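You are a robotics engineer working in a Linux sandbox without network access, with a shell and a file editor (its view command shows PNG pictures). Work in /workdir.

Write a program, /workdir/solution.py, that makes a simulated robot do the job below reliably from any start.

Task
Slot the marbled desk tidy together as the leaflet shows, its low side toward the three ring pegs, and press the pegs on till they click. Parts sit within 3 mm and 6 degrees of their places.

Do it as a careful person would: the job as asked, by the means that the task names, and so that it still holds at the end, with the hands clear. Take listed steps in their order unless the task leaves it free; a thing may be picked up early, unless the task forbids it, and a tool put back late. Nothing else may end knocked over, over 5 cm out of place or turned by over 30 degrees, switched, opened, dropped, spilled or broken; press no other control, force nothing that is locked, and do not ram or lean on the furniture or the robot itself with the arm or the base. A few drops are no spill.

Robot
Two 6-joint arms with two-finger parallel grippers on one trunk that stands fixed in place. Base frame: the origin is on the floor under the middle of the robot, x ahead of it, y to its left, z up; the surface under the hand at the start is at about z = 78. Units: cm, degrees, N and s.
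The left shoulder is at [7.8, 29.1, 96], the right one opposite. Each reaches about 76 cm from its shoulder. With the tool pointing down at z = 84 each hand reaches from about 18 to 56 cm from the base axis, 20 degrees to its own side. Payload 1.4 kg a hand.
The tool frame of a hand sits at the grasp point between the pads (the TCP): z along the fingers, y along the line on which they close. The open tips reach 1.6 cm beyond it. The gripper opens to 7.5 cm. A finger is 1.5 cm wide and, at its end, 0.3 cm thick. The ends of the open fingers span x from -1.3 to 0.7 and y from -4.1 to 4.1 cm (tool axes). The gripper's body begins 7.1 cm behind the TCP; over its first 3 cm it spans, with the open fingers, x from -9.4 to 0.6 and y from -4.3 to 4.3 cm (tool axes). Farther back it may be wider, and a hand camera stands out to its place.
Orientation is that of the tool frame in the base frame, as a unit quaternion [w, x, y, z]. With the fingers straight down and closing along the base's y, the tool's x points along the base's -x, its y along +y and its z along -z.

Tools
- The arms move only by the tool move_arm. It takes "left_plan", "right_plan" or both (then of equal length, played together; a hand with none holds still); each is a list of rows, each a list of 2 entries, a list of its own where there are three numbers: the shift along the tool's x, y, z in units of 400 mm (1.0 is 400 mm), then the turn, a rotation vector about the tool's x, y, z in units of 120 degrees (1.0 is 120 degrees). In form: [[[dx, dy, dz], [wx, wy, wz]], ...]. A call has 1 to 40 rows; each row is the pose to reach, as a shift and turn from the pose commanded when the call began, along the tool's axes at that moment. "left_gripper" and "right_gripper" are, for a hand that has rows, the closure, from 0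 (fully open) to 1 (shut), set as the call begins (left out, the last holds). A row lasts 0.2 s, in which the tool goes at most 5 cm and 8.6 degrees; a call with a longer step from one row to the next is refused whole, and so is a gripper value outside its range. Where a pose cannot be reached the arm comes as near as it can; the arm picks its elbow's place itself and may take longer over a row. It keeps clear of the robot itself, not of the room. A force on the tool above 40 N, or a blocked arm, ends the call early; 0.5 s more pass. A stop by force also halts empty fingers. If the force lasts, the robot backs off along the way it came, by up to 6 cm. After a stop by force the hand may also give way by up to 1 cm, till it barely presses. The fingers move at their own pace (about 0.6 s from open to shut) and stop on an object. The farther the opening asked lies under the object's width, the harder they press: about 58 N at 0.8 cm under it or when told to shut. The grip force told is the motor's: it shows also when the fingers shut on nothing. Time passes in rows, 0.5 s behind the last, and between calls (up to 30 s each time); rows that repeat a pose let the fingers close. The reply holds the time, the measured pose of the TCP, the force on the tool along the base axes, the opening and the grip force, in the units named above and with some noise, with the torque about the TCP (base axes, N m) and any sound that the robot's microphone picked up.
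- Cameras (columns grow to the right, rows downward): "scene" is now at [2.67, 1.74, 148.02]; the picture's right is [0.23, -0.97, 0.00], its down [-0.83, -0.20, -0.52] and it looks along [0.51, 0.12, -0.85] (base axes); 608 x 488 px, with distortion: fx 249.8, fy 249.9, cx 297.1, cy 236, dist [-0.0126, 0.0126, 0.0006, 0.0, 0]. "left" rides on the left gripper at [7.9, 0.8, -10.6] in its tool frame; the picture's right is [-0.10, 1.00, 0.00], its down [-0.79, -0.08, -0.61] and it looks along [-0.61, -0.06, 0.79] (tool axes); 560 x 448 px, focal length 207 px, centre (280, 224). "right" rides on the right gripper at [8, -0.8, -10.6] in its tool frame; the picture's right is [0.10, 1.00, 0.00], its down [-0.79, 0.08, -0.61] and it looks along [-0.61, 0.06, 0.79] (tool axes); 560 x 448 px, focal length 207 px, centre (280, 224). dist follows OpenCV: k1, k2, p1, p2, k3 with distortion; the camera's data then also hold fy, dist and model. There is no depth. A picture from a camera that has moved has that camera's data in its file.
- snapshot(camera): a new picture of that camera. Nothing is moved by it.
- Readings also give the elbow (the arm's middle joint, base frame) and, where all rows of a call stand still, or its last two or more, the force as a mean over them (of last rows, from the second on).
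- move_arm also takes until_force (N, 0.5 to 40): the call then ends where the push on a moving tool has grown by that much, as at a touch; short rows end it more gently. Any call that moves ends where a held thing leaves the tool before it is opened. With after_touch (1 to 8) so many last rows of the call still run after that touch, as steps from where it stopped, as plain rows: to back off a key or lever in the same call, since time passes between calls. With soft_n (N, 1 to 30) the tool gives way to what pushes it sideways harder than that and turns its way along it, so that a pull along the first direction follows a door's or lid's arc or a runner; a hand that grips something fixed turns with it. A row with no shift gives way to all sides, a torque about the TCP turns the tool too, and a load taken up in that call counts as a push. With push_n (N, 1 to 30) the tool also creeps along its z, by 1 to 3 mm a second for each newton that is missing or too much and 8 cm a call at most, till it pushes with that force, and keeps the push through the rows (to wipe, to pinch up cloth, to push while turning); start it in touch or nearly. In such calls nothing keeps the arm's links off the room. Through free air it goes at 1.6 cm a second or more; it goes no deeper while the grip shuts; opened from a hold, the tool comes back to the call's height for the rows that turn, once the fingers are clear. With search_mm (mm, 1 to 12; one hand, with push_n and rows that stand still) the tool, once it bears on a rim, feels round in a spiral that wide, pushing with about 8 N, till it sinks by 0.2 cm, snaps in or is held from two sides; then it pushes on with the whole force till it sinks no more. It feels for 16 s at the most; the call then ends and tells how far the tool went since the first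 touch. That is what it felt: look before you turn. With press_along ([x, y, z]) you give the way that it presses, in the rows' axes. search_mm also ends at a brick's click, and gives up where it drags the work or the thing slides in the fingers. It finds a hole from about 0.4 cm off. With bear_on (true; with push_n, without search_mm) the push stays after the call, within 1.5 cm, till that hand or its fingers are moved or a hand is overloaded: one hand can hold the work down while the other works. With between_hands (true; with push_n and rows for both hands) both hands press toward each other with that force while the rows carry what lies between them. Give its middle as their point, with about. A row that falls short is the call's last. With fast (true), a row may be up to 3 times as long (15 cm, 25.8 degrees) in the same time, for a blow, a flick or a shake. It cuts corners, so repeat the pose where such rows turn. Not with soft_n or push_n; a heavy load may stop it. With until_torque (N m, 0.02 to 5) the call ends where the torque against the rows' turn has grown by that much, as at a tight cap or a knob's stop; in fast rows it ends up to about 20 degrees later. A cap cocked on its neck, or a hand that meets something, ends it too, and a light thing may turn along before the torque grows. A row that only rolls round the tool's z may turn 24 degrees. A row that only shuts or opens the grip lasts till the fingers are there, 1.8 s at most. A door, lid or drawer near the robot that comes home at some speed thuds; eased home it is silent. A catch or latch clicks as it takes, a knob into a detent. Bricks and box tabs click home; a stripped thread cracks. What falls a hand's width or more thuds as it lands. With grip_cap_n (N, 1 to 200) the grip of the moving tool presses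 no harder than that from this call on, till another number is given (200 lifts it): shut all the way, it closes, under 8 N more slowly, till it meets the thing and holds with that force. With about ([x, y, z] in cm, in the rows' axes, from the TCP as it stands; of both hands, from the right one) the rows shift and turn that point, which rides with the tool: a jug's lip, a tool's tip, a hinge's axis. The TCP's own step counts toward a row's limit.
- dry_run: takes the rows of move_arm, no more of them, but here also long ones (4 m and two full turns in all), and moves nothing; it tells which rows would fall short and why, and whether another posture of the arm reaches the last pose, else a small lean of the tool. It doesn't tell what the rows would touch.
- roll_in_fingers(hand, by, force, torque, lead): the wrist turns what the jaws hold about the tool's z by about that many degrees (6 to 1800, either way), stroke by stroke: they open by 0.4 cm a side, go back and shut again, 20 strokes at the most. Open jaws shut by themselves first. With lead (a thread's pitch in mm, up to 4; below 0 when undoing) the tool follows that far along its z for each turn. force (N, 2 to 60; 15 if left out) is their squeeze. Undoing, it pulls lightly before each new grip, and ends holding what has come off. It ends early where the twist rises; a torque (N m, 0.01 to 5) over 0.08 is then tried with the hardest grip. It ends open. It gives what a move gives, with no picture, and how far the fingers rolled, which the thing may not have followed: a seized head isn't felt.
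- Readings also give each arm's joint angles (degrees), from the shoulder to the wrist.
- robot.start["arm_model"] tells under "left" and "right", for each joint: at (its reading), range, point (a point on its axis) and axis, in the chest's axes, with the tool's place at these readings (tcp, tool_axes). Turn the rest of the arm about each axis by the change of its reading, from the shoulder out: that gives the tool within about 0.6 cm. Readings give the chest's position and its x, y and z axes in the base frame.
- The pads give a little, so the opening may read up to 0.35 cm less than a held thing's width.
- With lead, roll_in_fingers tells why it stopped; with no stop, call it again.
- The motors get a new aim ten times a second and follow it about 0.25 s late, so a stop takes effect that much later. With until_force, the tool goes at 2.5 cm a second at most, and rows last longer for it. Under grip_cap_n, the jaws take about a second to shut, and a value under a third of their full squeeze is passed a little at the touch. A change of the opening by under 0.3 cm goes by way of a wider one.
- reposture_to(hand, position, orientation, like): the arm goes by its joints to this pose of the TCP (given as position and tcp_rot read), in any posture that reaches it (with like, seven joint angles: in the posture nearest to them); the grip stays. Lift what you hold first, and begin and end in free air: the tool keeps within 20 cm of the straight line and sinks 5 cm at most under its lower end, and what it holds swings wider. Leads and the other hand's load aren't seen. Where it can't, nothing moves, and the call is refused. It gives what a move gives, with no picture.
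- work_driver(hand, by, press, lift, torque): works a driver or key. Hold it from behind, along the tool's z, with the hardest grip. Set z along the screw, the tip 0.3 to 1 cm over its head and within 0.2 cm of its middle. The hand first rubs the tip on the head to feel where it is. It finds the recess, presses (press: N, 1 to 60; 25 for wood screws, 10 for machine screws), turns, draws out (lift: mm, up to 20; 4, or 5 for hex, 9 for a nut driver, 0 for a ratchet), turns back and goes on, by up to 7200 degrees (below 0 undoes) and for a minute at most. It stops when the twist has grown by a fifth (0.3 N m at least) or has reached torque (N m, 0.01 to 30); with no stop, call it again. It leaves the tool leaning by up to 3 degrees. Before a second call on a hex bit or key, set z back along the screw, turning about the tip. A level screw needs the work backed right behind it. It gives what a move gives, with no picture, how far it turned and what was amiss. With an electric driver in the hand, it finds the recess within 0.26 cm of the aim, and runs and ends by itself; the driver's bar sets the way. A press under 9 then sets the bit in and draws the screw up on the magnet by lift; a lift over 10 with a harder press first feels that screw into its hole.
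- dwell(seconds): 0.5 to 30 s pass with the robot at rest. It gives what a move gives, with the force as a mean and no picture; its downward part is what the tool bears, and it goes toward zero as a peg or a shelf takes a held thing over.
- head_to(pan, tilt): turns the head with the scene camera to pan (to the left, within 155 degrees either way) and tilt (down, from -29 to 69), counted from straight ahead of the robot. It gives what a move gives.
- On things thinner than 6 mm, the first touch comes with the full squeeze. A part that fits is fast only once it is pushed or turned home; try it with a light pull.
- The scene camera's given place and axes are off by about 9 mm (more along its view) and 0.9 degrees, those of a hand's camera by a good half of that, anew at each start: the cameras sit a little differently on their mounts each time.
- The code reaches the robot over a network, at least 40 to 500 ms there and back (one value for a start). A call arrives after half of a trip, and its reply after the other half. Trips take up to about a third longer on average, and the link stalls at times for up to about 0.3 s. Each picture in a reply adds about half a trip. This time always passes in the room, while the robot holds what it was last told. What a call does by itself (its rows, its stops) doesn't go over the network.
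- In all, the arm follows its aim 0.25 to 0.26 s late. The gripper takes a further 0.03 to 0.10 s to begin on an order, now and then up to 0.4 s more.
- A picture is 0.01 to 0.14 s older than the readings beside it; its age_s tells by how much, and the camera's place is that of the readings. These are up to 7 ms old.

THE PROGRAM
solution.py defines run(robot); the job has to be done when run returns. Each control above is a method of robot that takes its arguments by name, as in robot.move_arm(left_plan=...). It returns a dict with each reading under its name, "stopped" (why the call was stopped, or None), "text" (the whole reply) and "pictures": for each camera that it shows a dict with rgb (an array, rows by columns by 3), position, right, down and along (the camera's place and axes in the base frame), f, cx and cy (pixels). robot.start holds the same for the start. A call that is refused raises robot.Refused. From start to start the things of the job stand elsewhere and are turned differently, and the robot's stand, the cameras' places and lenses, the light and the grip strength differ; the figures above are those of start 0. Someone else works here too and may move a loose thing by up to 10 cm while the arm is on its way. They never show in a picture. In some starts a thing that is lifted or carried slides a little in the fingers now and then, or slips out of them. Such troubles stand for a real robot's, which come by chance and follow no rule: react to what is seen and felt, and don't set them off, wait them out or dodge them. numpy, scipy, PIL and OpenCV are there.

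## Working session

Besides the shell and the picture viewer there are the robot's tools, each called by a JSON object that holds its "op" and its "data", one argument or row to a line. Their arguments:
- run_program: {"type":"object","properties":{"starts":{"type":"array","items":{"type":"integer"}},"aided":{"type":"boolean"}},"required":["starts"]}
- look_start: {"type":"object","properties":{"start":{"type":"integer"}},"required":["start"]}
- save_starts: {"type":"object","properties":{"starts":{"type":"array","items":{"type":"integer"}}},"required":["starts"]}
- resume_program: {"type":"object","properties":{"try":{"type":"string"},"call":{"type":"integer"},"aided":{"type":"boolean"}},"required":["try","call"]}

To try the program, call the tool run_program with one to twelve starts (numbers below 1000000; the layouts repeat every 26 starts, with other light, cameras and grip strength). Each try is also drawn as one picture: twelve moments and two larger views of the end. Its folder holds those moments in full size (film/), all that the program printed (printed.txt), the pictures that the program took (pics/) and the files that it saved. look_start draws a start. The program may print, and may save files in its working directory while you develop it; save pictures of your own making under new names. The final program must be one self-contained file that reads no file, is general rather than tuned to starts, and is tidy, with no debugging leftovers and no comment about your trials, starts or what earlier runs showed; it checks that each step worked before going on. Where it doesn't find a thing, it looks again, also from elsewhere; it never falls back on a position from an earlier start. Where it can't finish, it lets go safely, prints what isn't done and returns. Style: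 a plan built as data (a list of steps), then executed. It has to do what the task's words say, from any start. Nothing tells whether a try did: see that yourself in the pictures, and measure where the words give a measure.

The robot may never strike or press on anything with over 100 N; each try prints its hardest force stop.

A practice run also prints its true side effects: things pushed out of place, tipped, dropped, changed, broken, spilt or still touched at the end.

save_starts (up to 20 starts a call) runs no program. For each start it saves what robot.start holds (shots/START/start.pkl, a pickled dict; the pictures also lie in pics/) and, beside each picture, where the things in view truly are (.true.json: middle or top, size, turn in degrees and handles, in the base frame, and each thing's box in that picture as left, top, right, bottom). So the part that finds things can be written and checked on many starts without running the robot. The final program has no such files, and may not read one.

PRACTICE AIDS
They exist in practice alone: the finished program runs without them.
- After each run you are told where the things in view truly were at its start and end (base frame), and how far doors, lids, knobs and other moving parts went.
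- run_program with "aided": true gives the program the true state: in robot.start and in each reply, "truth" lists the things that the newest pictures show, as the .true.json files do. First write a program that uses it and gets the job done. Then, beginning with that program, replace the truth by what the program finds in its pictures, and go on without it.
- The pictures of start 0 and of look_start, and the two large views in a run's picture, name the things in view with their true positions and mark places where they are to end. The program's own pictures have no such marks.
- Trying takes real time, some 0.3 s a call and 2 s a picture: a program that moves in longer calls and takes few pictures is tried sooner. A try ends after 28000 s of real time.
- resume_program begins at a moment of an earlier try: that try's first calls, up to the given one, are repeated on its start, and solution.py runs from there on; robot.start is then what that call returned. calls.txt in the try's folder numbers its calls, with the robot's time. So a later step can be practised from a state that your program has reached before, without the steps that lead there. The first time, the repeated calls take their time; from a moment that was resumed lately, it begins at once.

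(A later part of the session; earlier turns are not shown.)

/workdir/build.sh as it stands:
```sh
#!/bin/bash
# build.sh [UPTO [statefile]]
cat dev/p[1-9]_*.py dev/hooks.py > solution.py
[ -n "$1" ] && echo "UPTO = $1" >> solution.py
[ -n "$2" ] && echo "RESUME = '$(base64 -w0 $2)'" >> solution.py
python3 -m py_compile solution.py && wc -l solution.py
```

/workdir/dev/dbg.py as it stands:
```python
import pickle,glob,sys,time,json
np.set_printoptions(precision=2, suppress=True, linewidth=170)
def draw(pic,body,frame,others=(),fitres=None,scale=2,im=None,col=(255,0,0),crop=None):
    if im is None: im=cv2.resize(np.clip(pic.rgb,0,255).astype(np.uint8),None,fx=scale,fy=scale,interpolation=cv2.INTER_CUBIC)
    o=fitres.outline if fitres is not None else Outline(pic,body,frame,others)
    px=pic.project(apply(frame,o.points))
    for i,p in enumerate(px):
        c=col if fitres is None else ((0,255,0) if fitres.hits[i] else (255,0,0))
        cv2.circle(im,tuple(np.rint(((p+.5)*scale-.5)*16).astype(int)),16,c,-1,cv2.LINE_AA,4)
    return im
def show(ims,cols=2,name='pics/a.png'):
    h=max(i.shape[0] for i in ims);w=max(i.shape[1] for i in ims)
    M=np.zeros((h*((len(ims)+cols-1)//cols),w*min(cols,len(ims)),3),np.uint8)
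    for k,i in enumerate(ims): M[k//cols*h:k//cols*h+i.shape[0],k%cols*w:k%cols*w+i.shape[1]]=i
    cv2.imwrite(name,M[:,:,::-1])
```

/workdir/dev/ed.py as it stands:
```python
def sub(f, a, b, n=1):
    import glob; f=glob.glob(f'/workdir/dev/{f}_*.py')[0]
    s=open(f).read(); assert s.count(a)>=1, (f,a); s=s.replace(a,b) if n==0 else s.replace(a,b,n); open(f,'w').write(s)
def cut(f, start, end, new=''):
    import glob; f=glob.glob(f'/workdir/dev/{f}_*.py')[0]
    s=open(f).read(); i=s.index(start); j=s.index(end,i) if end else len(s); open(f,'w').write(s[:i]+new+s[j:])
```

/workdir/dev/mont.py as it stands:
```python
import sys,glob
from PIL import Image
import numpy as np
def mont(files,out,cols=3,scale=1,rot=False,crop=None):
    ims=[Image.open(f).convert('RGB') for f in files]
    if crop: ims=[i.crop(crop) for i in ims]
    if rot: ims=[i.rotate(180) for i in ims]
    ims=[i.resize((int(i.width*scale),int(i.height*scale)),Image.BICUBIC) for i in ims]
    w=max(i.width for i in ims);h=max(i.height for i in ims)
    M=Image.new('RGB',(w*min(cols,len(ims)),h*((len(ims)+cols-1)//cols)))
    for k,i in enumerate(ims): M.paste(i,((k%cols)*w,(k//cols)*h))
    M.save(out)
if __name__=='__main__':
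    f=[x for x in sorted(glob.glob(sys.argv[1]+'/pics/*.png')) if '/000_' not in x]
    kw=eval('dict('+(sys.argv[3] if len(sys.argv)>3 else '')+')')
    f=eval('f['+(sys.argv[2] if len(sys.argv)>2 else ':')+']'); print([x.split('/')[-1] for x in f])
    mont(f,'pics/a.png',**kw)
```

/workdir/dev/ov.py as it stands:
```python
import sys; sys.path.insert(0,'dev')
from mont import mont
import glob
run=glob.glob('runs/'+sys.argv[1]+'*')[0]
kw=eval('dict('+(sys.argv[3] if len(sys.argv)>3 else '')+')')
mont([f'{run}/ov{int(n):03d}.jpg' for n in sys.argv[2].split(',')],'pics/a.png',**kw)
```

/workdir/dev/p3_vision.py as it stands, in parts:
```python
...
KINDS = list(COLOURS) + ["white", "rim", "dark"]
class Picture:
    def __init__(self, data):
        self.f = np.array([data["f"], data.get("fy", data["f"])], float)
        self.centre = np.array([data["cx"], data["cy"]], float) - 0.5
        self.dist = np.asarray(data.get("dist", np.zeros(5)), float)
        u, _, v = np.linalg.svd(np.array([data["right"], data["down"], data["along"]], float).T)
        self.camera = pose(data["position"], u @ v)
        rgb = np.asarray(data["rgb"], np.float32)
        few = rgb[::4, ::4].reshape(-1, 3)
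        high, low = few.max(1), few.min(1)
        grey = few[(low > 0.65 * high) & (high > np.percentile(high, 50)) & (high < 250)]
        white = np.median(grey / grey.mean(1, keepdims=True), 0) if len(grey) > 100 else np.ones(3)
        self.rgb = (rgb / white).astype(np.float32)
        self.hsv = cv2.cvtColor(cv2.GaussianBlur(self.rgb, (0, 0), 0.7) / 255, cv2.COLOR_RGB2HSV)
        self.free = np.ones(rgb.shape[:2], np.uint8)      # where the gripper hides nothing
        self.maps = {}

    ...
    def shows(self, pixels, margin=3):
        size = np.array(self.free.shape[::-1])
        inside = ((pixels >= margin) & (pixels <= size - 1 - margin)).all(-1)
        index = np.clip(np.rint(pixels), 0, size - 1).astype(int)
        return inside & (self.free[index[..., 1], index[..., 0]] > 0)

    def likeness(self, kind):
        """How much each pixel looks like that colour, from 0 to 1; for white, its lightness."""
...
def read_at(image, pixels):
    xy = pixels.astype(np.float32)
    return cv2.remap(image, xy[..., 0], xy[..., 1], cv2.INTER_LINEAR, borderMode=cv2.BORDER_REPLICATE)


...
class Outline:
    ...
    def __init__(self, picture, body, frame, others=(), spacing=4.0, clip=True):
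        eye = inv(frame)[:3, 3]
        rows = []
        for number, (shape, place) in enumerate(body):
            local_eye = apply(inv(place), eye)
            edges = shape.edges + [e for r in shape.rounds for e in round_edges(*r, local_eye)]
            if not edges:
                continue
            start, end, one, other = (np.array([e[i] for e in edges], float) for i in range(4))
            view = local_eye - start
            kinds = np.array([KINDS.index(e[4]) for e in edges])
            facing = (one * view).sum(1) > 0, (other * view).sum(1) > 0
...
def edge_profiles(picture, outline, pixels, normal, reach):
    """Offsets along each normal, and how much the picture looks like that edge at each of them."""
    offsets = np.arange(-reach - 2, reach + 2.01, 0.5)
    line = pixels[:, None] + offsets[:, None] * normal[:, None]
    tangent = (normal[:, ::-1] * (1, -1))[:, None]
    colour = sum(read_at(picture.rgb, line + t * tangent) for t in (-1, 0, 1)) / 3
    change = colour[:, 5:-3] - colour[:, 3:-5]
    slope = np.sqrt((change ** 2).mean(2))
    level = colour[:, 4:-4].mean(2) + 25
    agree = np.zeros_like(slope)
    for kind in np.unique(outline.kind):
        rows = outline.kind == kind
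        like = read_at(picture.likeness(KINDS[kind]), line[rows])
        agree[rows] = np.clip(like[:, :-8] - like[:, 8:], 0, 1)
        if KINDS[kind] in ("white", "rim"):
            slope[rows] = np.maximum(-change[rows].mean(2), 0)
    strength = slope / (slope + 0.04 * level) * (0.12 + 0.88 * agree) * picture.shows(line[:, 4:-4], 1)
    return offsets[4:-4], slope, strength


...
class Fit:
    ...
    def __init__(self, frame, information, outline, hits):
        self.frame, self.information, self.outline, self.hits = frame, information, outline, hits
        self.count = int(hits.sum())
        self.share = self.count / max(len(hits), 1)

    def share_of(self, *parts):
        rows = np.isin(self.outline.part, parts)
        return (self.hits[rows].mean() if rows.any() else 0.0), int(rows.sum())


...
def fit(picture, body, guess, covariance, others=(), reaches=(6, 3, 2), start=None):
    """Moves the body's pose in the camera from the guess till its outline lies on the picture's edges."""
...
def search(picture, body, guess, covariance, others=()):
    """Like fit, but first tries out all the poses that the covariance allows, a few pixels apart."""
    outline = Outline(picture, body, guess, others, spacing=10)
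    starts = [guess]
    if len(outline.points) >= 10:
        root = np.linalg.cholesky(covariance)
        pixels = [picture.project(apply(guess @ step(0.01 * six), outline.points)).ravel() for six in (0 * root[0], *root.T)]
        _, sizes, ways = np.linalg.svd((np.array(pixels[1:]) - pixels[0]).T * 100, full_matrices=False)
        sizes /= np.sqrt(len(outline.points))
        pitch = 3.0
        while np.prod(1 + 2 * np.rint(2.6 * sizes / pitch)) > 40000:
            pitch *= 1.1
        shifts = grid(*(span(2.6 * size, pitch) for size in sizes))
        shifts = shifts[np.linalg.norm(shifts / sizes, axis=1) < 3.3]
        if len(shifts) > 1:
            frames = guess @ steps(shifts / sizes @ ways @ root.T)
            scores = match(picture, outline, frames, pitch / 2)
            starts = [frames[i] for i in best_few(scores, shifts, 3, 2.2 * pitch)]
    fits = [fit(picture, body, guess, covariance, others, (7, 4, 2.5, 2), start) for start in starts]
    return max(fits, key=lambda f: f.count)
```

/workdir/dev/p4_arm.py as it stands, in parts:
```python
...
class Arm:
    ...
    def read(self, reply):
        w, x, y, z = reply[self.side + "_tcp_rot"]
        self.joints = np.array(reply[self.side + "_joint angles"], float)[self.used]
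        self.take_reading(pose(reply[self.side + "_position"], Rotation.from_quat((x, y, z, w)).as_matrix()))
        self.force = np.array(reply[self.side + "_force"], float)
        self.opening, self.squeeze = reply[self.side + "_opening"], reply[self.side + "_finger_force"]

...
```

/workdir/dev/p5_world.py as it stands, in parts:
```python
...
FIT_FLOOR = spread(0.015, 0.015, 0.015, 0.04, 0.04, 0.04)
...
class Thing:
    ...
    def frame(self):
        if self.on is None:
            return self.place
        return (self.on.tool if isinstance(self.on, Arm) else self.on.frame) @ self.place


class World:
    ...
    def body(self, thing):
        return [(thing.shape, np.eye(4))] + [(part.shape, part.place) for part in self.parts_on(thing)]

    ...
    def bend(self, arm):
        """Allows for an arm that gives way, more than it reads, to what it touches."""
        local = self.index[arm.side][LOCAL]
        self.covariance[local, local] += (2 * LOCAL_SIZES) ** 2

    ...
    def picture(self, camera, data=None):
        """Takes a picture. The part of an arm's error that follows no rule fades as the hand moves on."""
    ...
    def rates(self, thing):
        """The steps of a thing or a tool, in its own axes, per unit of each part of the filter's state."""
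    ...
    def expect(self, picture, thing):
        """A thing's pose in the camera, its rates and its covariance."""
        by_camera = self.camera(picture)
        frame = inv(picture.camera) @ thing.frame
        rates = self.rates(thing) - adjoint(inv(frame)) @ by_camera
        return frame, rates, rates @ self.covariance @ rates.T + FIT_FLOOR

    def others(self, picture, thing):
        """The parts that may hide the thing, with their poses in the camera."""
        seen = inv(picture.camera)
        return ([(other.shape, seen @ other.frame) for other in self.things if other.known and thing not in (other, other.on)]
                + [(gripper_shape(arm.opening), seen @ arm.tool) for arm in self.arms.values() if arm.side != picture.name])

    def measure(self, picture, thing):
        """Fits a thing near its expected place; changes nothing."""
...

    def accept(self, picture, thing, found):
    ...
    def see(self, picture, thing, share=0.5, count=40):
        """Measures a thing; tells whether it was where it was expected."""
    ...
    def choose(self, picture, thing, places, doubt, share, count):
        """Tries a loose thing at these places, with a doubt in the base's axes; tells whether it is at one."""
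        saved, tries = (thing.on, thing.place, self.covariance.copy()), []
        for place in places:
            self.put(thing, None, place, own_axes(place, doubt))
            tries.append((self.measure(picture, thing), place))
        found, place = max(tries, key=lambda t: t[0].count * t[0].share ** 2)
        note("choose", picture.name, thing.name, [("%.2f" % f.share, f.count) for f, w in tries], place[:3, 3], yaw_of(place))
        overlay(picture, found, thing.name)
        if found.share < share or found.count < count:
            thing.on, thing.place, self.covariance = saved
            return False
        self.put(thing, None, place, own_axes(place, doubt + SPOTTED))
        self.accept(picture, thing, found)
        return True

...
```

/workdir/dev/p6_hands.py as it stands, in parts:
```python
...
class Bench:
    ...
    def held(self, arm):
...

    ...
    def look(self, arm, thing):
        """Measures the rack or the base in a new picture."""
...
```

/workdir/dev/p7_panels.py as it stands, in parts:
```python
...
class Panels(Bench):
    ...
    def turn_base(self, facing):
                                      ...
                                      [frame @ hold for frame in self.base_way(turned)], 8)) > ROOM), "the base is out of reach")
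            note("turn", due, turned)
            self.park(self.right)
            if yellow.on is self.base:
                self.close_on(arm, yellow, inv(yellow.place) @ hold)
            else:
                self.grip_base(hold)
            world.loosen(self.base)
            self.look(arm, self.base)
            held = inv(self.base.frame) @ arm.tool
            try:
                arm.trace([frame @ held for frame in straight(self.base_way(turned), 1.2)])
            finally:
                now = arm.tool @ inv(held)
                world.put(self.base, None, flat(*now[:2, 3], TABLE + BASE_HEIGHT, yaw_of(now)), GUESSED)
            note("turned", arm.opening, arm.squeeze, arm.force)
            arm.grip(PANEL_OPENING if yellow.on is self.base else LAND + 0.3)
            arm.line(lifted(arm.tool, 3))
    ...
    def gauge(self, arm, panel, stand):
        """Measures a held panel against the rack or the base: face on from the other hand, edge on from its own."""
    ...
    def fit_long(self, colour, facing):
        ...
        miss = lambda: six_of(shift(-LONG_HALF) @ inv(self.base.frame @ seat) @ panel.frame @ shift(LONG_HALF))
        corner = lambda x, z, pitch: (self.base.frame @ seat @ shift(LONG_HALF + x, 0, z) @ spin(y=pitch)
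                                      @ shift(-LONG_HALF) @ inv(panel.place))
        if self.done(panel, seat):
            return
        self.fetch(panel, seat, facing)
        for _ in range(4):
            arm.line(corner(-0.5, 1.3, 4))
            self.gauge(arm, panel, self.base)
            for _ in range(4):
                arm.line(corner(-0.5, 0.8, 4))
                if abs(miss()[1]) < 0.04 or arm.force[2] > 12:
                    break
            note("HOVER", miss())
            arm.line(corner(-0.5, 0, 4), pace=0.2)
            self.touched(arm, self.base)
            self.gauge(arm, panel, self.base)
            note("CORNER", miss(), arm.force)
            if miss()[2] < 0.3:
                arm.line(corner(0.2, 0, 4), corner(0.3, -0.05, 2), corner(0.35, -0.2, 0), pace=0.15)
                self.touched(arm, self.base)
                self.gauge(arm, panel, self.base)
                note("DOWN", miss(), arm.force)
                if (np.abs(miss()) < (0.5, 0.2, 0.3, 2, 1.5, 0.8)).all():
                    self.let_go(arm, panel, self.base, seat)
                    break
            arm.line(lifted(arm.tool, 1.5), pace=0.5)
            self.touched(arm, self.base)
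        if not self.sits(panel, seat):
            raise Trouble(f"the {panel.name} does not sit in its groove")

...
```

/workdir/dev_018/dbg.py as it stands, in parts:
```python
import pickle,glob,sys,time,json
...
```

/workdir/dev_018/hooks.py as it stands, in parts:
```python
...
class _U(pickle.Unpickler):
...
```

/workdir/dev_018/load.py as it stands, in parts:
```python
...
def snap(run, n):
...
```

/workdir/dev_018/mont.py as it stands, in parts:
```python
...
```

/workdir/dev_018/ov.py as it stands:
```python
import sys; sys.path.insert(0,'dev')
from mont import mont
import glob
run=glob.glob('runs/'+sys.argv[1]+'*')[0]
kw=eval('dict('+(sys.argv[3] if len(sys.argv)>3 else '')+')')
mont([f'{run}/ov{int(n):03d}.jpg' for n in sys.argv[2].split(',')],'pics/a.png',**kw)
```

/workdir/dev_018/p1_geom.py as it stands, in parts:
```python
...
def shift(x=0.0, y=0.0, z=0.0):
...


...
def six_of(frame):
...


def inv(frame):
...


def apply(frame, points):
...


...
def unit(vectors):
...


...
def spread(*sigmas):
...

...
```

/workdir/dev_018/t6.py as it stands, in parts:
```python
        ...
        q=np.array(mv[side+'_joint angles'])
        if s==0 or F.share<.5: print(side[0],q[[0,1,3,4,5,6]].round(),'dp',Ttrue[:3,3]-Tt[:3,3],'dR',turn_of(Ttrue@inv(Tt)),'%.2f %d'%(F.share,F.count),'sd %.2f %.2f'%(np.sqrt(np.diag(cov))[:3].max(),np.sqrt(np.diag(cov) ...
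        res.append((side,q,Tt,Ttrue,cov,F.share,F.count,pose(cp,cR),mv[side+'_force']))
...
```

View /workdir/pics/a.png

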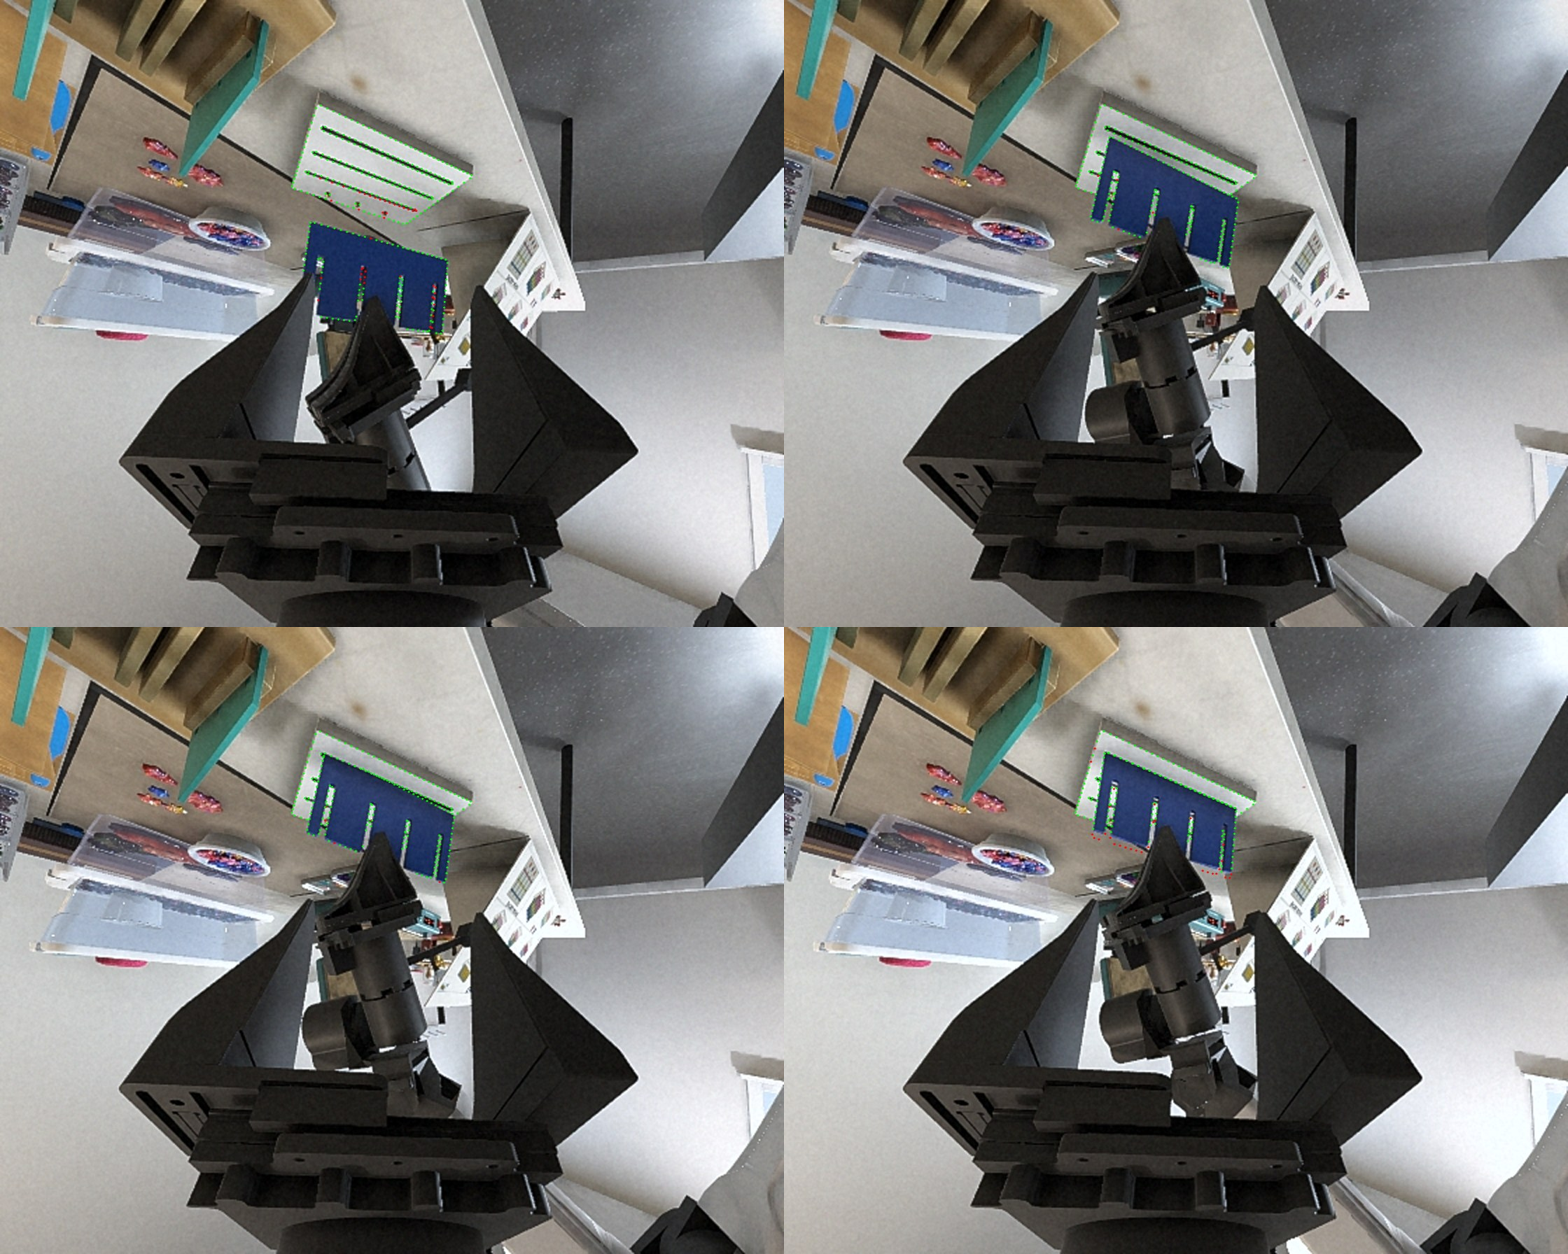

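```bash
cd /workdir && python3 dev/ov.py 019_start14 34,37,44,55 'cols=2,scale=1.5,crop=(340,100,800,540)' 
```

```text
(no output)
```

View /workdir/pics/a.png

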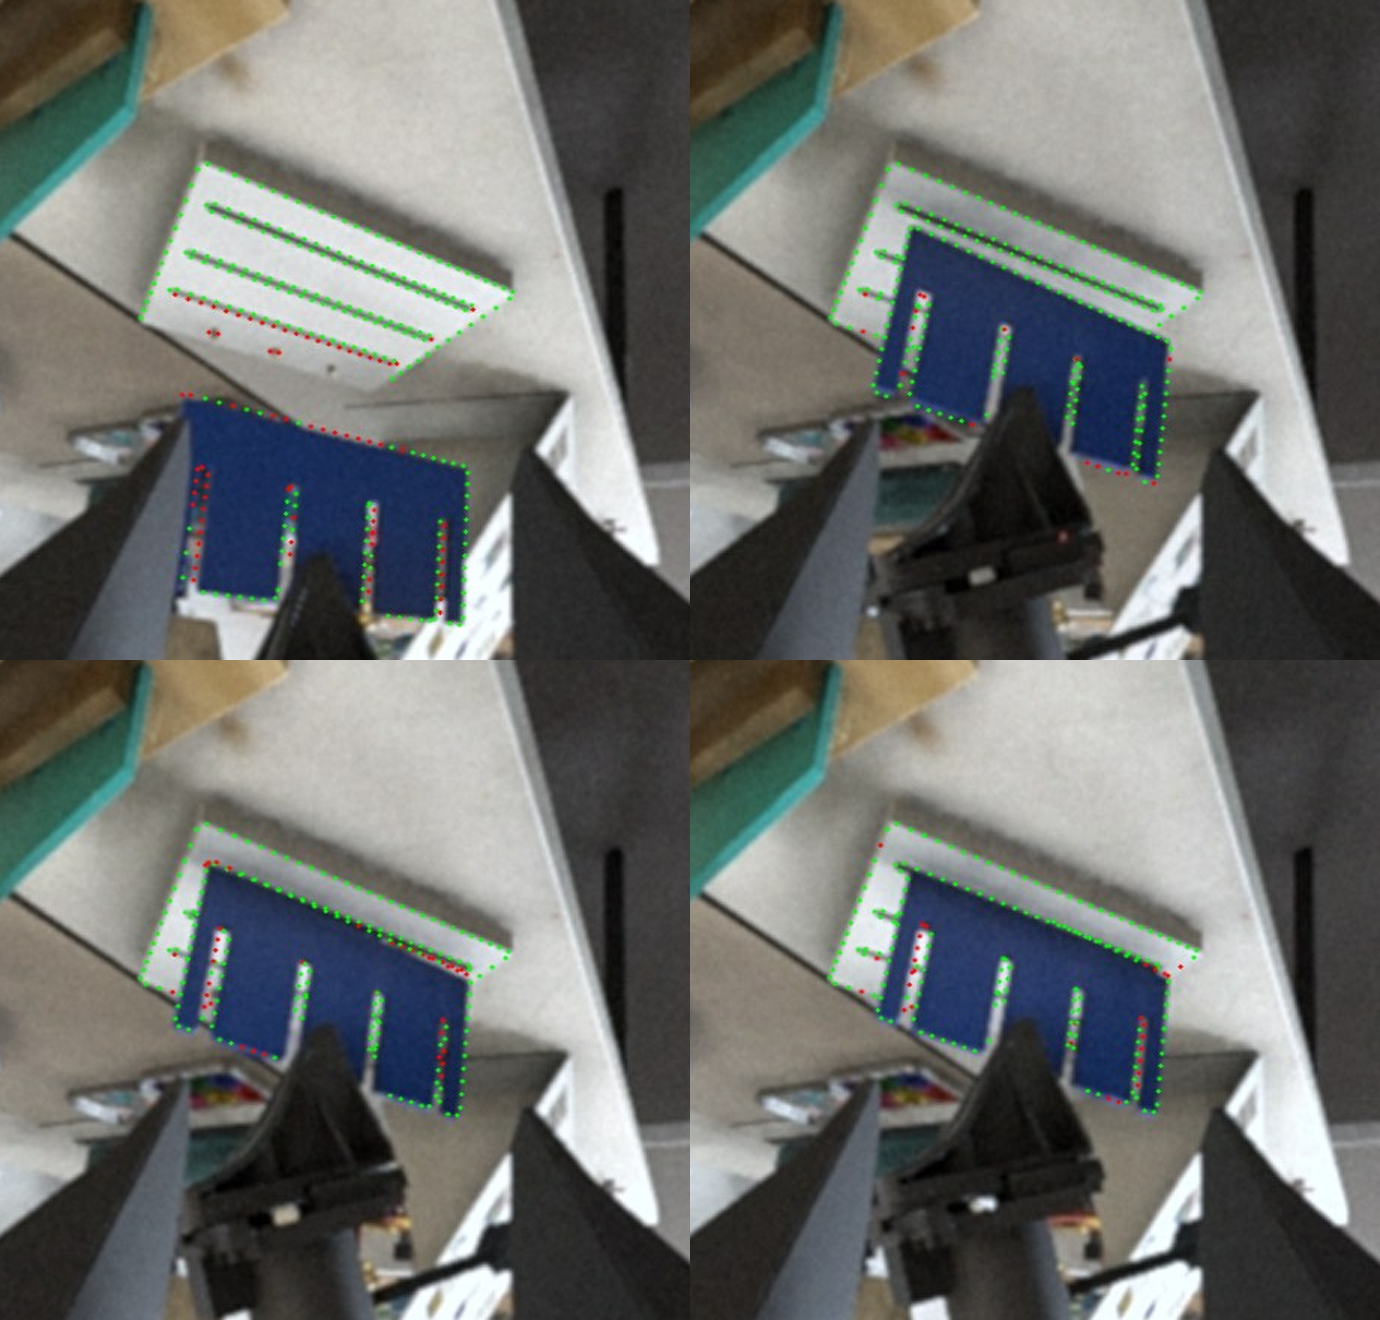

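```bash
cd /workdir && cat > dev/t17.py <<'E'
exec(open('dev/load.py').read())
def note(*a): pass
for run,ns in (('019_start14',(34,37,48,99,102)),('019_start2',(51,54,67))):
  for n in ns:
    try: job,pic=snap(run,n)
    except Exception as e: continue
    if pic.name!='right': continue
    w=job.world; p=job.held(job.left)
    if p is None: continue
    w.see(pic,job.base)
    g,_,d=w.expect(pic,p)
    f=search(pic,w.body(p),g,d+spread(.6,.6,.6,2,2,2),w.others(pic,p))
    f=fit(pic,w.body(p),f.frame,spread(2,2,2,2,2,2),w.others(pic,p))
    mid=lambda fr: apply(fr,(0,0,4))
    print(run,n,pic.f,'%.2f'%f.share,six_of(inv(g@shift(z=4))@f.frame@shift(z=4)),'range',np.linalg.norm(mid(g)).round(2),np.linalg.norm(mid(f.frame)).round(2),'bearing',(unit(mid(f.frame))-unit(mid(g)))*29, np.sqrt(np.diag(d)))
E
python3 dev/t17.py; cat start0/pics/000_right.json
```

```text
019_start14 34 [206.9 206.9] 0.74 [-0.38  0.9  -0.34  0.05  0.02  0.67] range 30.29 31.32 bearing [-0.03 -0.1  -0.  ] [0.19 0.15 0.17 0.59 0.65 0.54]
019_start14 37 [206.9 206.9] 0.80 [-0.21  0.47 -0.07 -0.46 -0.06  0.09] range 33.61 34.09 bearing [-0.02  0.16  0.04] [0.08 0.11 0.08 0.31 0.34 0.27]
019_start14 48 [206.9 206.9] 0.77 [-0.16  0.33  0.05 -0.78 -0.04  0.26] range 33.79 34.08 bearing [-0.02  0.18  0.05] [0.07 0.1  0.09 0.28 0.34 0.29]
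019_start2 51 [206.9 206.9] 0.85 [-0.05  0.21 -0.08 -0.38 -0.29 -0.31] range 30.49 30.72 bearing [-0.04 -0.02 -0.  ] [0.18 0.12 0.15 0.52 0.62 0.52]
019_start2 54 [206.9 206.9] 1.00 [-0.06  0.22 -0.23  1.59  0.78  0.61] range 33.28 33.59 bearing [-0.01 -0.08 -0.03] [0.07 0.08 0.07 0.27 0.28 0.24]
019_start2 67 [206.9 206.9] 0.98 [ 0.06  0.09 -0.59  1.13  1.27  0.14] range 33.08 33.43 bearing [ 0.   -0.39 -0.15] [0.07 0.08 0.08 0.27 0.32 0.26]
{"position": [19.59, -44.79, 110.42], "right": [-0.0943, 0.9955, -0.0093], "down": [0.7868, 0.0803, 0.6119], "along": [0.6099, 0.0505, -0.7908], "f": 206.9, "cx": 280.0, "cy": 224.0, "age_s": 0.041}
```

```bash
cd /workdir && cat > dev/t17.py <<'E'
exec(open('dev/load.py').read())
def note(*a): pass
G=1
def edge_profiles(picture, outline, pixels, normal, reach):
    offsets = np.arange(-reach - 2, reach + 2.01, 0.5)
    line = pixels[:, None] + offsets[:, None] * normal[:, None]
    tangent = (normal[:, ::-1] * (1, -1))[:, None]
    lin=(np.maximum(picture.rgb,1)/255)**G
    colour = sum(read_at(lin, line + t * tangent) for t in (-1, 0, 1)) / 3
    change = colour[:, 5:-3] - colour[:, 3:-5]
    slope = np.sqrt((change ** 2).mean(2))
    level = colour[:, 4:-4].mean(2)
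    level = G*level**(1-1/G)*(level**(1/G)+0.1)
    agree = np.zeros_like(slope)
    for kind in np.unique(outline.kind):
        rows = outline.kind == kind
        like = read_at(picture.likeness(KINDS[kind]), line[rows])
        agree[rows] = np.clip(like[:, :-8] - like[:, 8:], 0, 1)
        if KINDS[kind] in ("white", "rim"):
            slope[rows] = np.maximum(-change[rows].mean(2), 0)
    strength = slope / (slope + 0.04 * level) * (0.12 + 0.88 * agree) * picture.shows(line[:, 4:-4], 1)
    return offsets[4:-4], slope, strength
for G in (1,1.5,2.2):
 print('G',G)
 for run,ns in (('019_start14',(34,37,48)),('019_start2',(51,54))):
  for n in ns:
    job,pic=snap(run,n)
    w=job.world; p=job.held(job.left)
    w.bend(job.right);w.bend(job.right);w.bend(job.right)
    fb=w.measure(pic,job.base); w.accept(pic,job.base,fb)
    g,_,d=w.expect(pic,p)
    f=search(pic,w.body(p),g,d+spread(.6,.6,.6,2,2,2),w.others(pic,p))
    f=fit(pic,w.body(p),f.frame,spread(2,2,2,2,2,2),w.others(pic,p))
    mid=lambda fr: apply(fr,(0,0,4))
    print(run,n,'%.2f %.2f'%(fb.share,f.share),six_of(inv(g@shift(z=4))@f.frame@shift(z=4)),'range',np.linalg.norm(mid(g)).round(2),np.linalg.norm(mid(f.frame)).round(2))
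E
python3 dev/t17.py
```

```text
G 1
019_start14 34 0.86 0.74 [-0.38  0.9  -0.34  0.07  0.04  0.61] range 30.3 31.32
019_start14 37 0.97 0.79 [-0.23  0.6  -0.18 -0.33 -0.02  0.07] range 33.45 34.09
019_start14 48 0.96 0.78 [-0.19  0.54 -0.14 -0.56 -0.16  0.1 ] range 33.5 34.06
019_start2 51 0.91 0.85 [-0.05  0.21 -0.08 -0.38 -0.29 -0.31] range 30.49 30.72
019_start2 54 0.98 1.00 [-0.06  0.28 -0.26  0.91  0.55  0.53] range 33.18 33.55
G 1.5
019_start14 34 0.87 0.80 [-0.28  0.63 -0.24  0.14  0.01  0.46] range 30.39 31.11
019_start14 37 0.97 0.90 [-0.16  0.45 -0.12 -0.27  0.01  0.17] range 33.5 33.97
019_start14 48 0.96 0.89 [-0.12  0.43 -0.11 -0.47 -0.13  0.44] range 33.54 33.98
019_start2 51 0.90 0.83 [-0.03  0.15 -0.05 -0.36 -0.31 -0.37] range 30.51 30.67
019_start2 54 0.98 0.99 [-0.05  0.22 -0.21  0.67  0.44  0.42] range 33.21 33.5
G 2.2
019_start14 34 0.89 0.87 [-0.18  0.37 -0.15  0.44 -0.05  0.28] range 30.48 30.91
019_start14 37 0.98 0.95 [-0.1   0.28 -0.04 -0.21 -0.02  0.09] range 33.56 33.84
019_start14 48 0.96 0.94 [-0.06  0.26 -0.03 -0.36 -0.16  0.51] range 33.62 33.86
019_start2 51 0.90 0.82 [-0.01  0.11 -0.03 -0.41 -0.31 -0.41] range 30.54 30.65
019_start2 54 0.98 0.98 [-0.03  0.17 -0.17  0.57  0.37  0.32] range 33.23 33.46
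```

```bash
cd /workdir && sed -i 's/for G in (1,1.5,2.2):/for G in (3,4):/' dev/t17.py && cat >> dev/t17.py <<'E'
import os
S=[]
for run in ('018_start1','018_start2','019_start14'):
    fs=sorted(glob.glob(f'runs/{run}/snap*.pkz'))[4::9]
    for f in fs:
        job,cam,data=_U(io.BytesIO(zlib.decompress(open(f,'rb').read()))).load(); fix(job)
        if cam=='scene': continue
        pic=job.world.picture(cam,data); r=[]
        for G in (1,2.2,3):
            row=[]
            for th in (job.rack,job.base):
                ft=job.world.measure(pic,th) if th.known else None
                row.append(ft.share if ft and len(ft.hits)>150 else np.nan)
            r.append(row)
        S.append((run,r))
    print(run,np.nanmean([r for n,r in S if n==run],0).T.round(3).tolist())
E
python3 dev/t17.py
```

```text
G 3
019_start14 34 0.90 0.83 [-0.1   0.16 -0.07  0.5  -0.06  0.17] range 30.58 30.78
019_start14 37 0.97 0.94 [-0.06  0.16 -0.   -0.09 -0.15 -0.03] range 33.62 33.77
019_start14 48 0.98 0.95 [-0.01  0.14  0.03 -0.21 -0.25  0.41] range 33.67 33.77
019_start2 51 0.90 0.81 [-0.    0.07 -0.02 -0.29 -0.3  -0.42] range 30.56 30.63
019_start2 54 0.99 0.97 [-0.02  0.13 -0.15  0.52  0.32  0.23] range 33.26 33.44
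G 4
019_start14 34 0.89 0.80 [-0.03 -0.04  0.    0.66 -0.18 -0.07] range 30.7 30.67
019_start14 37 0.99 0.94 [-0.01  0.03  0.06 -0.12 -0.17 -0.14] range 33.68 33.68
019_start14 48 0.99 0.97 [ 0.04 -0.02  0.12 -0.22 -0.26  0.26] range 33.76 33.67
019_start2 51 0.89 0.79 [ 0.01  0.03  0.   -0.23 -0.32 -0.46] range 30.59 30.61
019_start2 54 0.98 0.97 [-0.01  0.1  -0.12  0.46  0.29  0.2 ] range 33.29 33.43
018_start1 [[0.804, 0.793, 0.788], [0.766, 0.762, 0.759]]
018_start2 [[0.744, 0.745, 0.738], [0.824, 0.827, 0.828]]
019_start14 [[0.688, 0.786, 0.786], [0.957, 0.956, 0.96]]
```

```bash
cd /workdir && python3 - <<'E'
exec(open('dev/ed.py').read())
sub('p3','''        self.hsv = cv2''','''        self.light = (np.maximum(self.rgb, 1) / 255) ** GAMMA     # in which a blurred edge keeps its place
        self.hsv = cv2''')
sub('p3','''"dark"]

''','''"dark"]
GAMMA = 2.6

''')
sub('p3','read_at(picture.rgb, line + t','read_at(picture.light, line + t')
sub('p3','''    level = colour[:, 4:-4].mean(2) + 25
''','''    level = colour[:, 4:-4].mean(2)
    level = GAMMA * level * (1 + 0.1 * level ** (-1 / GAMMA))
''')
sub('p3','''        self.share = self.count / max(len(hits), 1)

    def share_of(self, *parts):
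        rows = np.isin(self.outline.part, parts)
        return (self.hits[rows].mean() if rows.any() else 0.0), int(rows.sum())
''','''        self.share = self.count / max(len(hits), 1)
        self.score = self.count * self.share ** 2
''')
sub('p3','''(7, 4, 2.5, 2), start) for start in starts]
    return max(fits, key=lambda f: f.count)''','''(7, 4, 2.5, 2), start) for start in starts]
    return max(fits, key=lambda f: f.score)''')
sub('p5','key=lambda t: t[0].count * t[0].share ** 2','key=lambda t: t[0].score')
sub('p5','''        return frame, rates, rates @ self.covariance @ rates.T + FIT_FLOOR''','''        eye = inv(frame)[:3, 3]
        depth = np.r_[unit(eye) * 0.04 * np.clip(np.linalg.norm(eye) - 25, 0, 20), 0, 0, 0]     # is seen poorly from afar
        return frame, rates, rates @ self.covariance @ rates.T + FIT_FLOOR + np.outer(depth, depth)''')
sub('p7','''            self.gauge(arm, panel, self.base)
            note("CORNER"''','''            self.look(arm, self.base)
            note("CORNER"''')
sub('p7','''                self.gauge(arm, panel, self.base)
                note("DOWN"''','''                self.look(arm, self.base)
                note("DOWN"''')
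sub('p7','(0.5, 0.2, 0.3, 2, 1.5, 0.8)','(0.5, 0.2, 0.4, 2, 2, 0.8)')
E
./build.sh 8
```

```text
1770 solution.py
```

{"op": "run_program", "data": {
  "starts": [14,6,19]
}}

```text
start 14: the program ran to its end; ended at 531 s after 357 calls; force stops 0; side effects: none; picture: runs/020_start14/film.png
truly, at the start (base frame, cm): tidy base middle [42.4, 21.8, 79.1], turned 167.0 degrees; long panel middle [44.3, -9.1, 81.7], turned 2.0 degrees; long panel middle [44.6, -17.8, 82.5], turned 2.0 degrees; long panel middle [44.0, -0.3, 83.2], turned 2.0 degrees; cross panel middle [43.8, 4.1, 83.1], turned 2.0 degrees; cross panel middle [44.1, -4.7, 83.1], turned 2.0 degrees; cross panel middle [44.4, -13.4, 83.1], turned -178.0 degrees; cross panel middle [44.7, -22.2, 83.1], turned 2.0 degrees; ring peg middle [31.7, -7.0, 79.1], turned 50.0 degrees; ring peg middle [55.4, -13.7, 78.9], turned -84.0 degrees; ring peg middle [30.5, -20.0, 79.1], turned -75.0 degrees; panel board middle [44.3, -11.6, 79.4], turned -88.0 degrees; dial middle [57.5, -66.0, 82.8], turned to 0.0 degrees (shut 0.0, open 355.0); kitchen timer middle [57.5, -66.0, 79.7], turned -90.0 degrees; heart charm middle [65.1, 1.1, 78.5], turned -90.0 degrees
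truly, at the end (base frame, cm): tidy base middle [42.3, 21.3, 79.1], turned -130.0 degrees; long panel middle [40.1, 23.3, 81.7], turned 50.0 degrees; long panel middle [43.3, 20.6, 82.5], turned 49.0 degrees; long panel middle [46.5, 17.8, 83.2], turned 49.0 degrees; cross panel middle [44.7, 22.3, 83.8], turned -41.0 degrees; cross panel middle [39.0, 15.6, 83.8], turned -40.0 degrees; cross panel middle [41.8, 18.9, 83.8], turned -41.0 degrees; cross panel middle [47.6, 25.6, 83.8], turned -41.0 degrees; ring peg middle [31.7, -7.0, 79.1], turned 50.0 degrees; ring peg middle [55.4, -13.7, 78.9], turned -84.0 degrees; ring peg middle [30.5, -20.0, 79.1], turned -75.0 degrees; bottle top middle [60.2, 34.9, 79.1], turned -67.0 degrees; bottle top middle [60.2, 38.7, 79.1], turned -90.0 degrees; bottle top middle [63.8, 34.9, 79.1], turned -21.0 degrees; steel cap dish middle [63.8, 36.8, 78.9], turned -90.0 degrees; bottle top middle [63.8, 38.7, 79.1], turned -44.0 degrees
truly, parts that move: dial turns from 0 (shut) to 355 (open) degrees: 0 at the start, 0 to 0 on the way, 0 at the end
  the pink panel is not seen between the fingers
  the pink panel is not seen between the fingers
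  the left arm cannot reach far enough
done 357

start 6: the program ran to its end; ended at 104 s after 76 calls; force stops 0; side effects: none; picture: runs/020_start6/film.png
truly, at the start (base frame, cm): tidy base middle [49.6, 13.5, 79.1], turned -26.0 degrees; long panel middle [47.3, -18.5, 81.7], turned -3.0 degrees; long panel middle [46.9, -27.2, 82.5], turned -3.0 degrees; long panel middle [47.7, -9.7, 83.2], turned -3.0 degrees; cross panel middle [47.9, -5.3, 83.1], turned -3.0 degrees; cross panel middle [47.5, -14.1, 83.1], turned -3.0 degrees; cross panel middle [47.1, -22.9, 83.1], turned 177.0 degrees; cross panel middle [46.7, -31.6, 83.1], turned -3.0 degrees; ring peg middle [43.6, -35.3, 80.0], turned -8.0 degrees; ring peg middle [59.6, -22.9, 79.1], turned 110.0 degrees; ring peg middle [37.7, -32.3, 80.0], turned 175.0 degrees; panel board middle [47.2, -21.1, 79.4], turned -93.0 degrees
truly, at the end (base frame, cm): tidy base middle [48.5, 12.7, 79.1], turned 41.0 degrees; long panel middle [47.3, -18.5, 81.7], turned -3.0 degrees; long panel middle [46.9, -27.2, 82.5], turned -3.0 degrees; long panel middle [47.7, -9.7, 83.2], turned -3.0 degrees; cross panel middle [47.9, -5.3, 83.1], turned -3.0 degrees; cross panel middle [47.5, -14.1, 83.1], turned -3.0 degrees; cross panel middle [47.1, -22.9, 83.1], turned 177.0 degrees; cross panel middle [46.7, -31.6, 83.1], turned -3.0 degrees; ring peg middle [43.6, -35.3, 80.0], turned -8.0 degrees; ring peg middle [59.6, -22.9, 79.1], turned 110.0 degrees; ring peg middle [37.7, -32.3, 80.0], turned 175.0 degrees; bottle top middle [65.2, 29.9, 79.1], turned -67.0 degrees; bottle top middle [65.2, 33.7, 79.1], turned -90.0 degrees; bottle top middle [68.8, 29.9, 79.1], turned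 -21.0 degrees; rose charm middle [71.5, 1.5, 78.5], turned -90.0 degrees; panel board middle [47.2, -21.1, 79.4], turned -93.0 degrees
  the left hand closed to 3.07 cm, not on what it was meant to hold
  the left hand closed to 2.94 cm, not on what it was meant to hold
  the left hand closed to 2.94 cm, not on what it was meant to hold
  the left hand closed to 3.04 cm, not on what it was meant to hold
NOT DONE stand the blue panel in the back groove

start 19: the program ran to its end; ended at 332 s after 170 calls; force stops 0; side effects: dt front is still touched; picture: runs/020_start19/film.png
truly, at the start (base frame, cm): tidy base middle [41.1, 39.8, 79.1], turned 57.0 degrees; long panel middle [42.7, 4.0, 81.7], turned -3.0 degrees; long panel middle [42.3, -4.8, 82.5], turned -3.0 degrees; long panel middle [43.2, 12.8, 83.2], turned -3.0 degrees; cross panel middle [43.4, 17.2, 83.1], turned -3.0 degrees; cross panel middle [43.0, 8.4, 83.1], turned -3.0 degrees; cross panel middle [42.5, -0.4, 83.1], turned 177.0 degrees; cross panel middle [42.1, -9.2, 83.1], turned -3.0 degrees; ring peg middle [31.1, 2.2, 78.8], turned 89.0 degrees; ring peg middle [54.1, 4.2, 79.1], turned -83.0 degrees; ring peg middle [38.5, -15.2, 80.0], turned 13.0 degrees; panel board middle [42.6, 1.4, 79.4], turned -93.0 degrees; dial middle [57.5, -51.0, 82.8], turned to 0.0 degrees (shut 0.0, open 355.0); kitchen timer middle [57.5, -51.0, 79.7], turned -90.0 degrees; kitchen scale tare button middle [63.9, -52.0, 79.9], slid to -0.0 (shut 0.0, open 0.2); heart charm middle [65.1, 16.1, 78.5], turned -90.0 degrees
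truly, at the end (base frame, cm): tidy base middle [43.6, 34.8, 79.1], turned 140.0 degrees; long panel middle [45.5, 37.2, 92.0], turned -40.0 degrees; long panel middle [42.9, 33.8, 82.5], turned -40.0 degrees; long panel middle [40.2, 30.6, 83.2], turned -40.0 degrees; cross panel middle [43.4, 17.2, 83.1], turned -3.0 degrees; cross panel middle [43.0, 8.4, 83.1], turned -3.0 degrees; cross panel middle [42.5, -0.4, 83.1], turned 177.0 degrees; cross panel middle [42.1, -9.2, 83.1], turned -3.0 degrees; ring peg middle [31.1, 2.2, 78.8], turned 89.0 degrees; ring peg middle [38.5, -15.2, 80.0], turned 13.0 degrees; bottle top middle [60.2, 49.9, 79.1], turned -67.0 degrees; bottle top middle [60.2, 53.7, 79.1], turned -90.0 degrees; bottle top middle [63.8, 49.9, 79.1], turned -21.0 degrees; steel cap dish middle [63.8, 51.8, 78.9], turned -90.0 degrees; panel board middle [42.6, 1.4, 79.4], turned -93.0 degrees; bottle top middle [63.8, 53.7, 79.1], turned -44.0 degrees
truly, parts that move: dial turns from 0 (shut) to 355 (open) degrees: 0 at the start, 0 to 0 on the way, 0 at the end; kitchen scale tare button slides from 0 (shut) to 2 (open) mm: -0 at the start, -0 to -0 on the way, -0 at the end
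  the blue panel does not sit in its groove
  the pink panel is not seen between the fingers
  the pink panel is not seen between the fingers
  the pink panel is not seen between the fingers
  the pink panel is not seen between the fingers
NOT DONE stand the pink panel in the front groove
```

```bash
cd /workdir
echo; grep -v "see left base" runs/020_start6/log.txt | cut -c1-130 | head -24; echo; grep -E "pink panel|INSPECT|TROUBLE|=====" runs/020_start19/log.txt | cut -c1-130 | head -30
```

```text
  0    0 ===== 0 survey []
  2    2 choose scene rack [('0.57', 114), ('0.57', 113), ('0.32', 47), ('0.58', 116), ('0.57', 113), ('0.22', 44)] [ 43.5 -20.   
  3    2 see left rack 0.70 175 [ 2.67  1.39 -0.92  1.85  0.73  2.08]
  3    2 choose left base [('0.77', 79), ('0.74', 70), ('0.74', 69), ('0.52', 44), ('0.21', 36), ('0.33', 51)] [48.69 14.51 79.5 ]
  3    2 ===== 1 fit_long ['blue', -135]
  3    2 turn 138.18425155731086 69.09212577865543
 14   22 gripped 3.6 40.3 [-4.2  2.2  0.2]
 16   28 turned 3.6 40.4 [0.2 1.8 0. ]
 19   30 turn 72.41018783630176 72.41018783630176
 34   56 gripped 3.07 4.9 [-1.1  0.3  7.2]
 34   56 TROUBLE the left hand closed to 3.07 cm, not on what it was meant to hold
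 36   59 turn 72.31397484397331 72.31397484397331
 47   70 gripped 2.94 0.1 [ 0.9 -1.   8.4]
 47   70 TROUBLE the left hand closed to 2.94 cm, not on what it was meant to hold
 49   74 turn 72.29558081731358 72.29558081731358
 60   85 gripped 2.94 0.0 [-2.2  0.1  7. ]
 60   85 TROUBLE the left hand closed to 2.94 cm, not on what it was meant to hold
 62   89 turn 72.27806670898383 72.27806670898383
 73  100 gripped 3.04 0.3 [-4.6  1.5  6.4]
 73  100 TROUBLE the left hand closed to 3.04 cm, not on what it was meant to hold
 75  104 NOT DONE
 76  104 real time 152.8710811138153 cpu 13.942035321

  0    0 ===== 0 survey []
  2    0 ===== 1 fit_long ['blue', -135]
 60  116 INSPECT blue panel [ 0.09  0.    0.12  7.11 -0.07 -0.03]
 60  116 TROUBLE the blue panel does not sit in its groove
 93  175 INSPECT blue panel [ 0.    0.03 -0.04  0.36 -0.09 -0.05]
 93  175 ===== 2 fit_long ['yellow', -135]
124  239 INSPECT yellow panel [ 0.03 -0.   -0.04 -0.04 -0.18  0.06]
124  239 ===== 3 fit_long ['pink', -135]
140  279 see right pink panel 0.92 71 [-0.03  0.01 -0.07  0.03  0.29  0.08]
140  279 see left pink panel 0.95 94 [ 0.03 -0.    0.03  0.03  0.08 -0.13]
143  284 see right pink panel 0.56 22 [-0.02  0.01  0.02 -0.   -0.39  0.  ]
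143  284 TROUBLE the pink panel is not seen between the fingers
148  292 see right pink panel 0.87 66 [-0.03  0.05 -0.03  0.01  0.04  0.02]
148  292 see left pink panel 0.96 93 [ 0.01 -0.    0.03 -0.01  0.11 -0.04]
151  297 see right pink panel 0.60 24 [ 0.05 -0.14  0.09  0.   -0.48  0.  ]
151  297 TROUBLE the pink panel is not seen between the fingers
156  306 see right pink panel 0.87 67 [-0.02 -0.06  0.    0.01  0.11  0.02]
156  306 see left pink panel 0.97 95 [ 0.01  0.    0.03 -0.01  0.13 -0.01]
159  310 see right pink panel 0.45 18 [ 0.11 -0.07  0.04 -0.   -0.88  0.  ]
159  310 TROUBLE the pink panel is not seen between the fingers
164  319 see right pink panel 0.87 67 [-0.   -0.08  0.02  0.01  0.    0.01]
164  319 see left pink panel 0.96 94 [ 0.   -0.    0.03  0.01  0.14 -0.01]
167  323 see right pink panel 0.44 18 [ 0.08 -0.06  0.04 -0.   -0.98  0.  ]
167  323 TROUBLE the pink panel is not seen between the fingers
```

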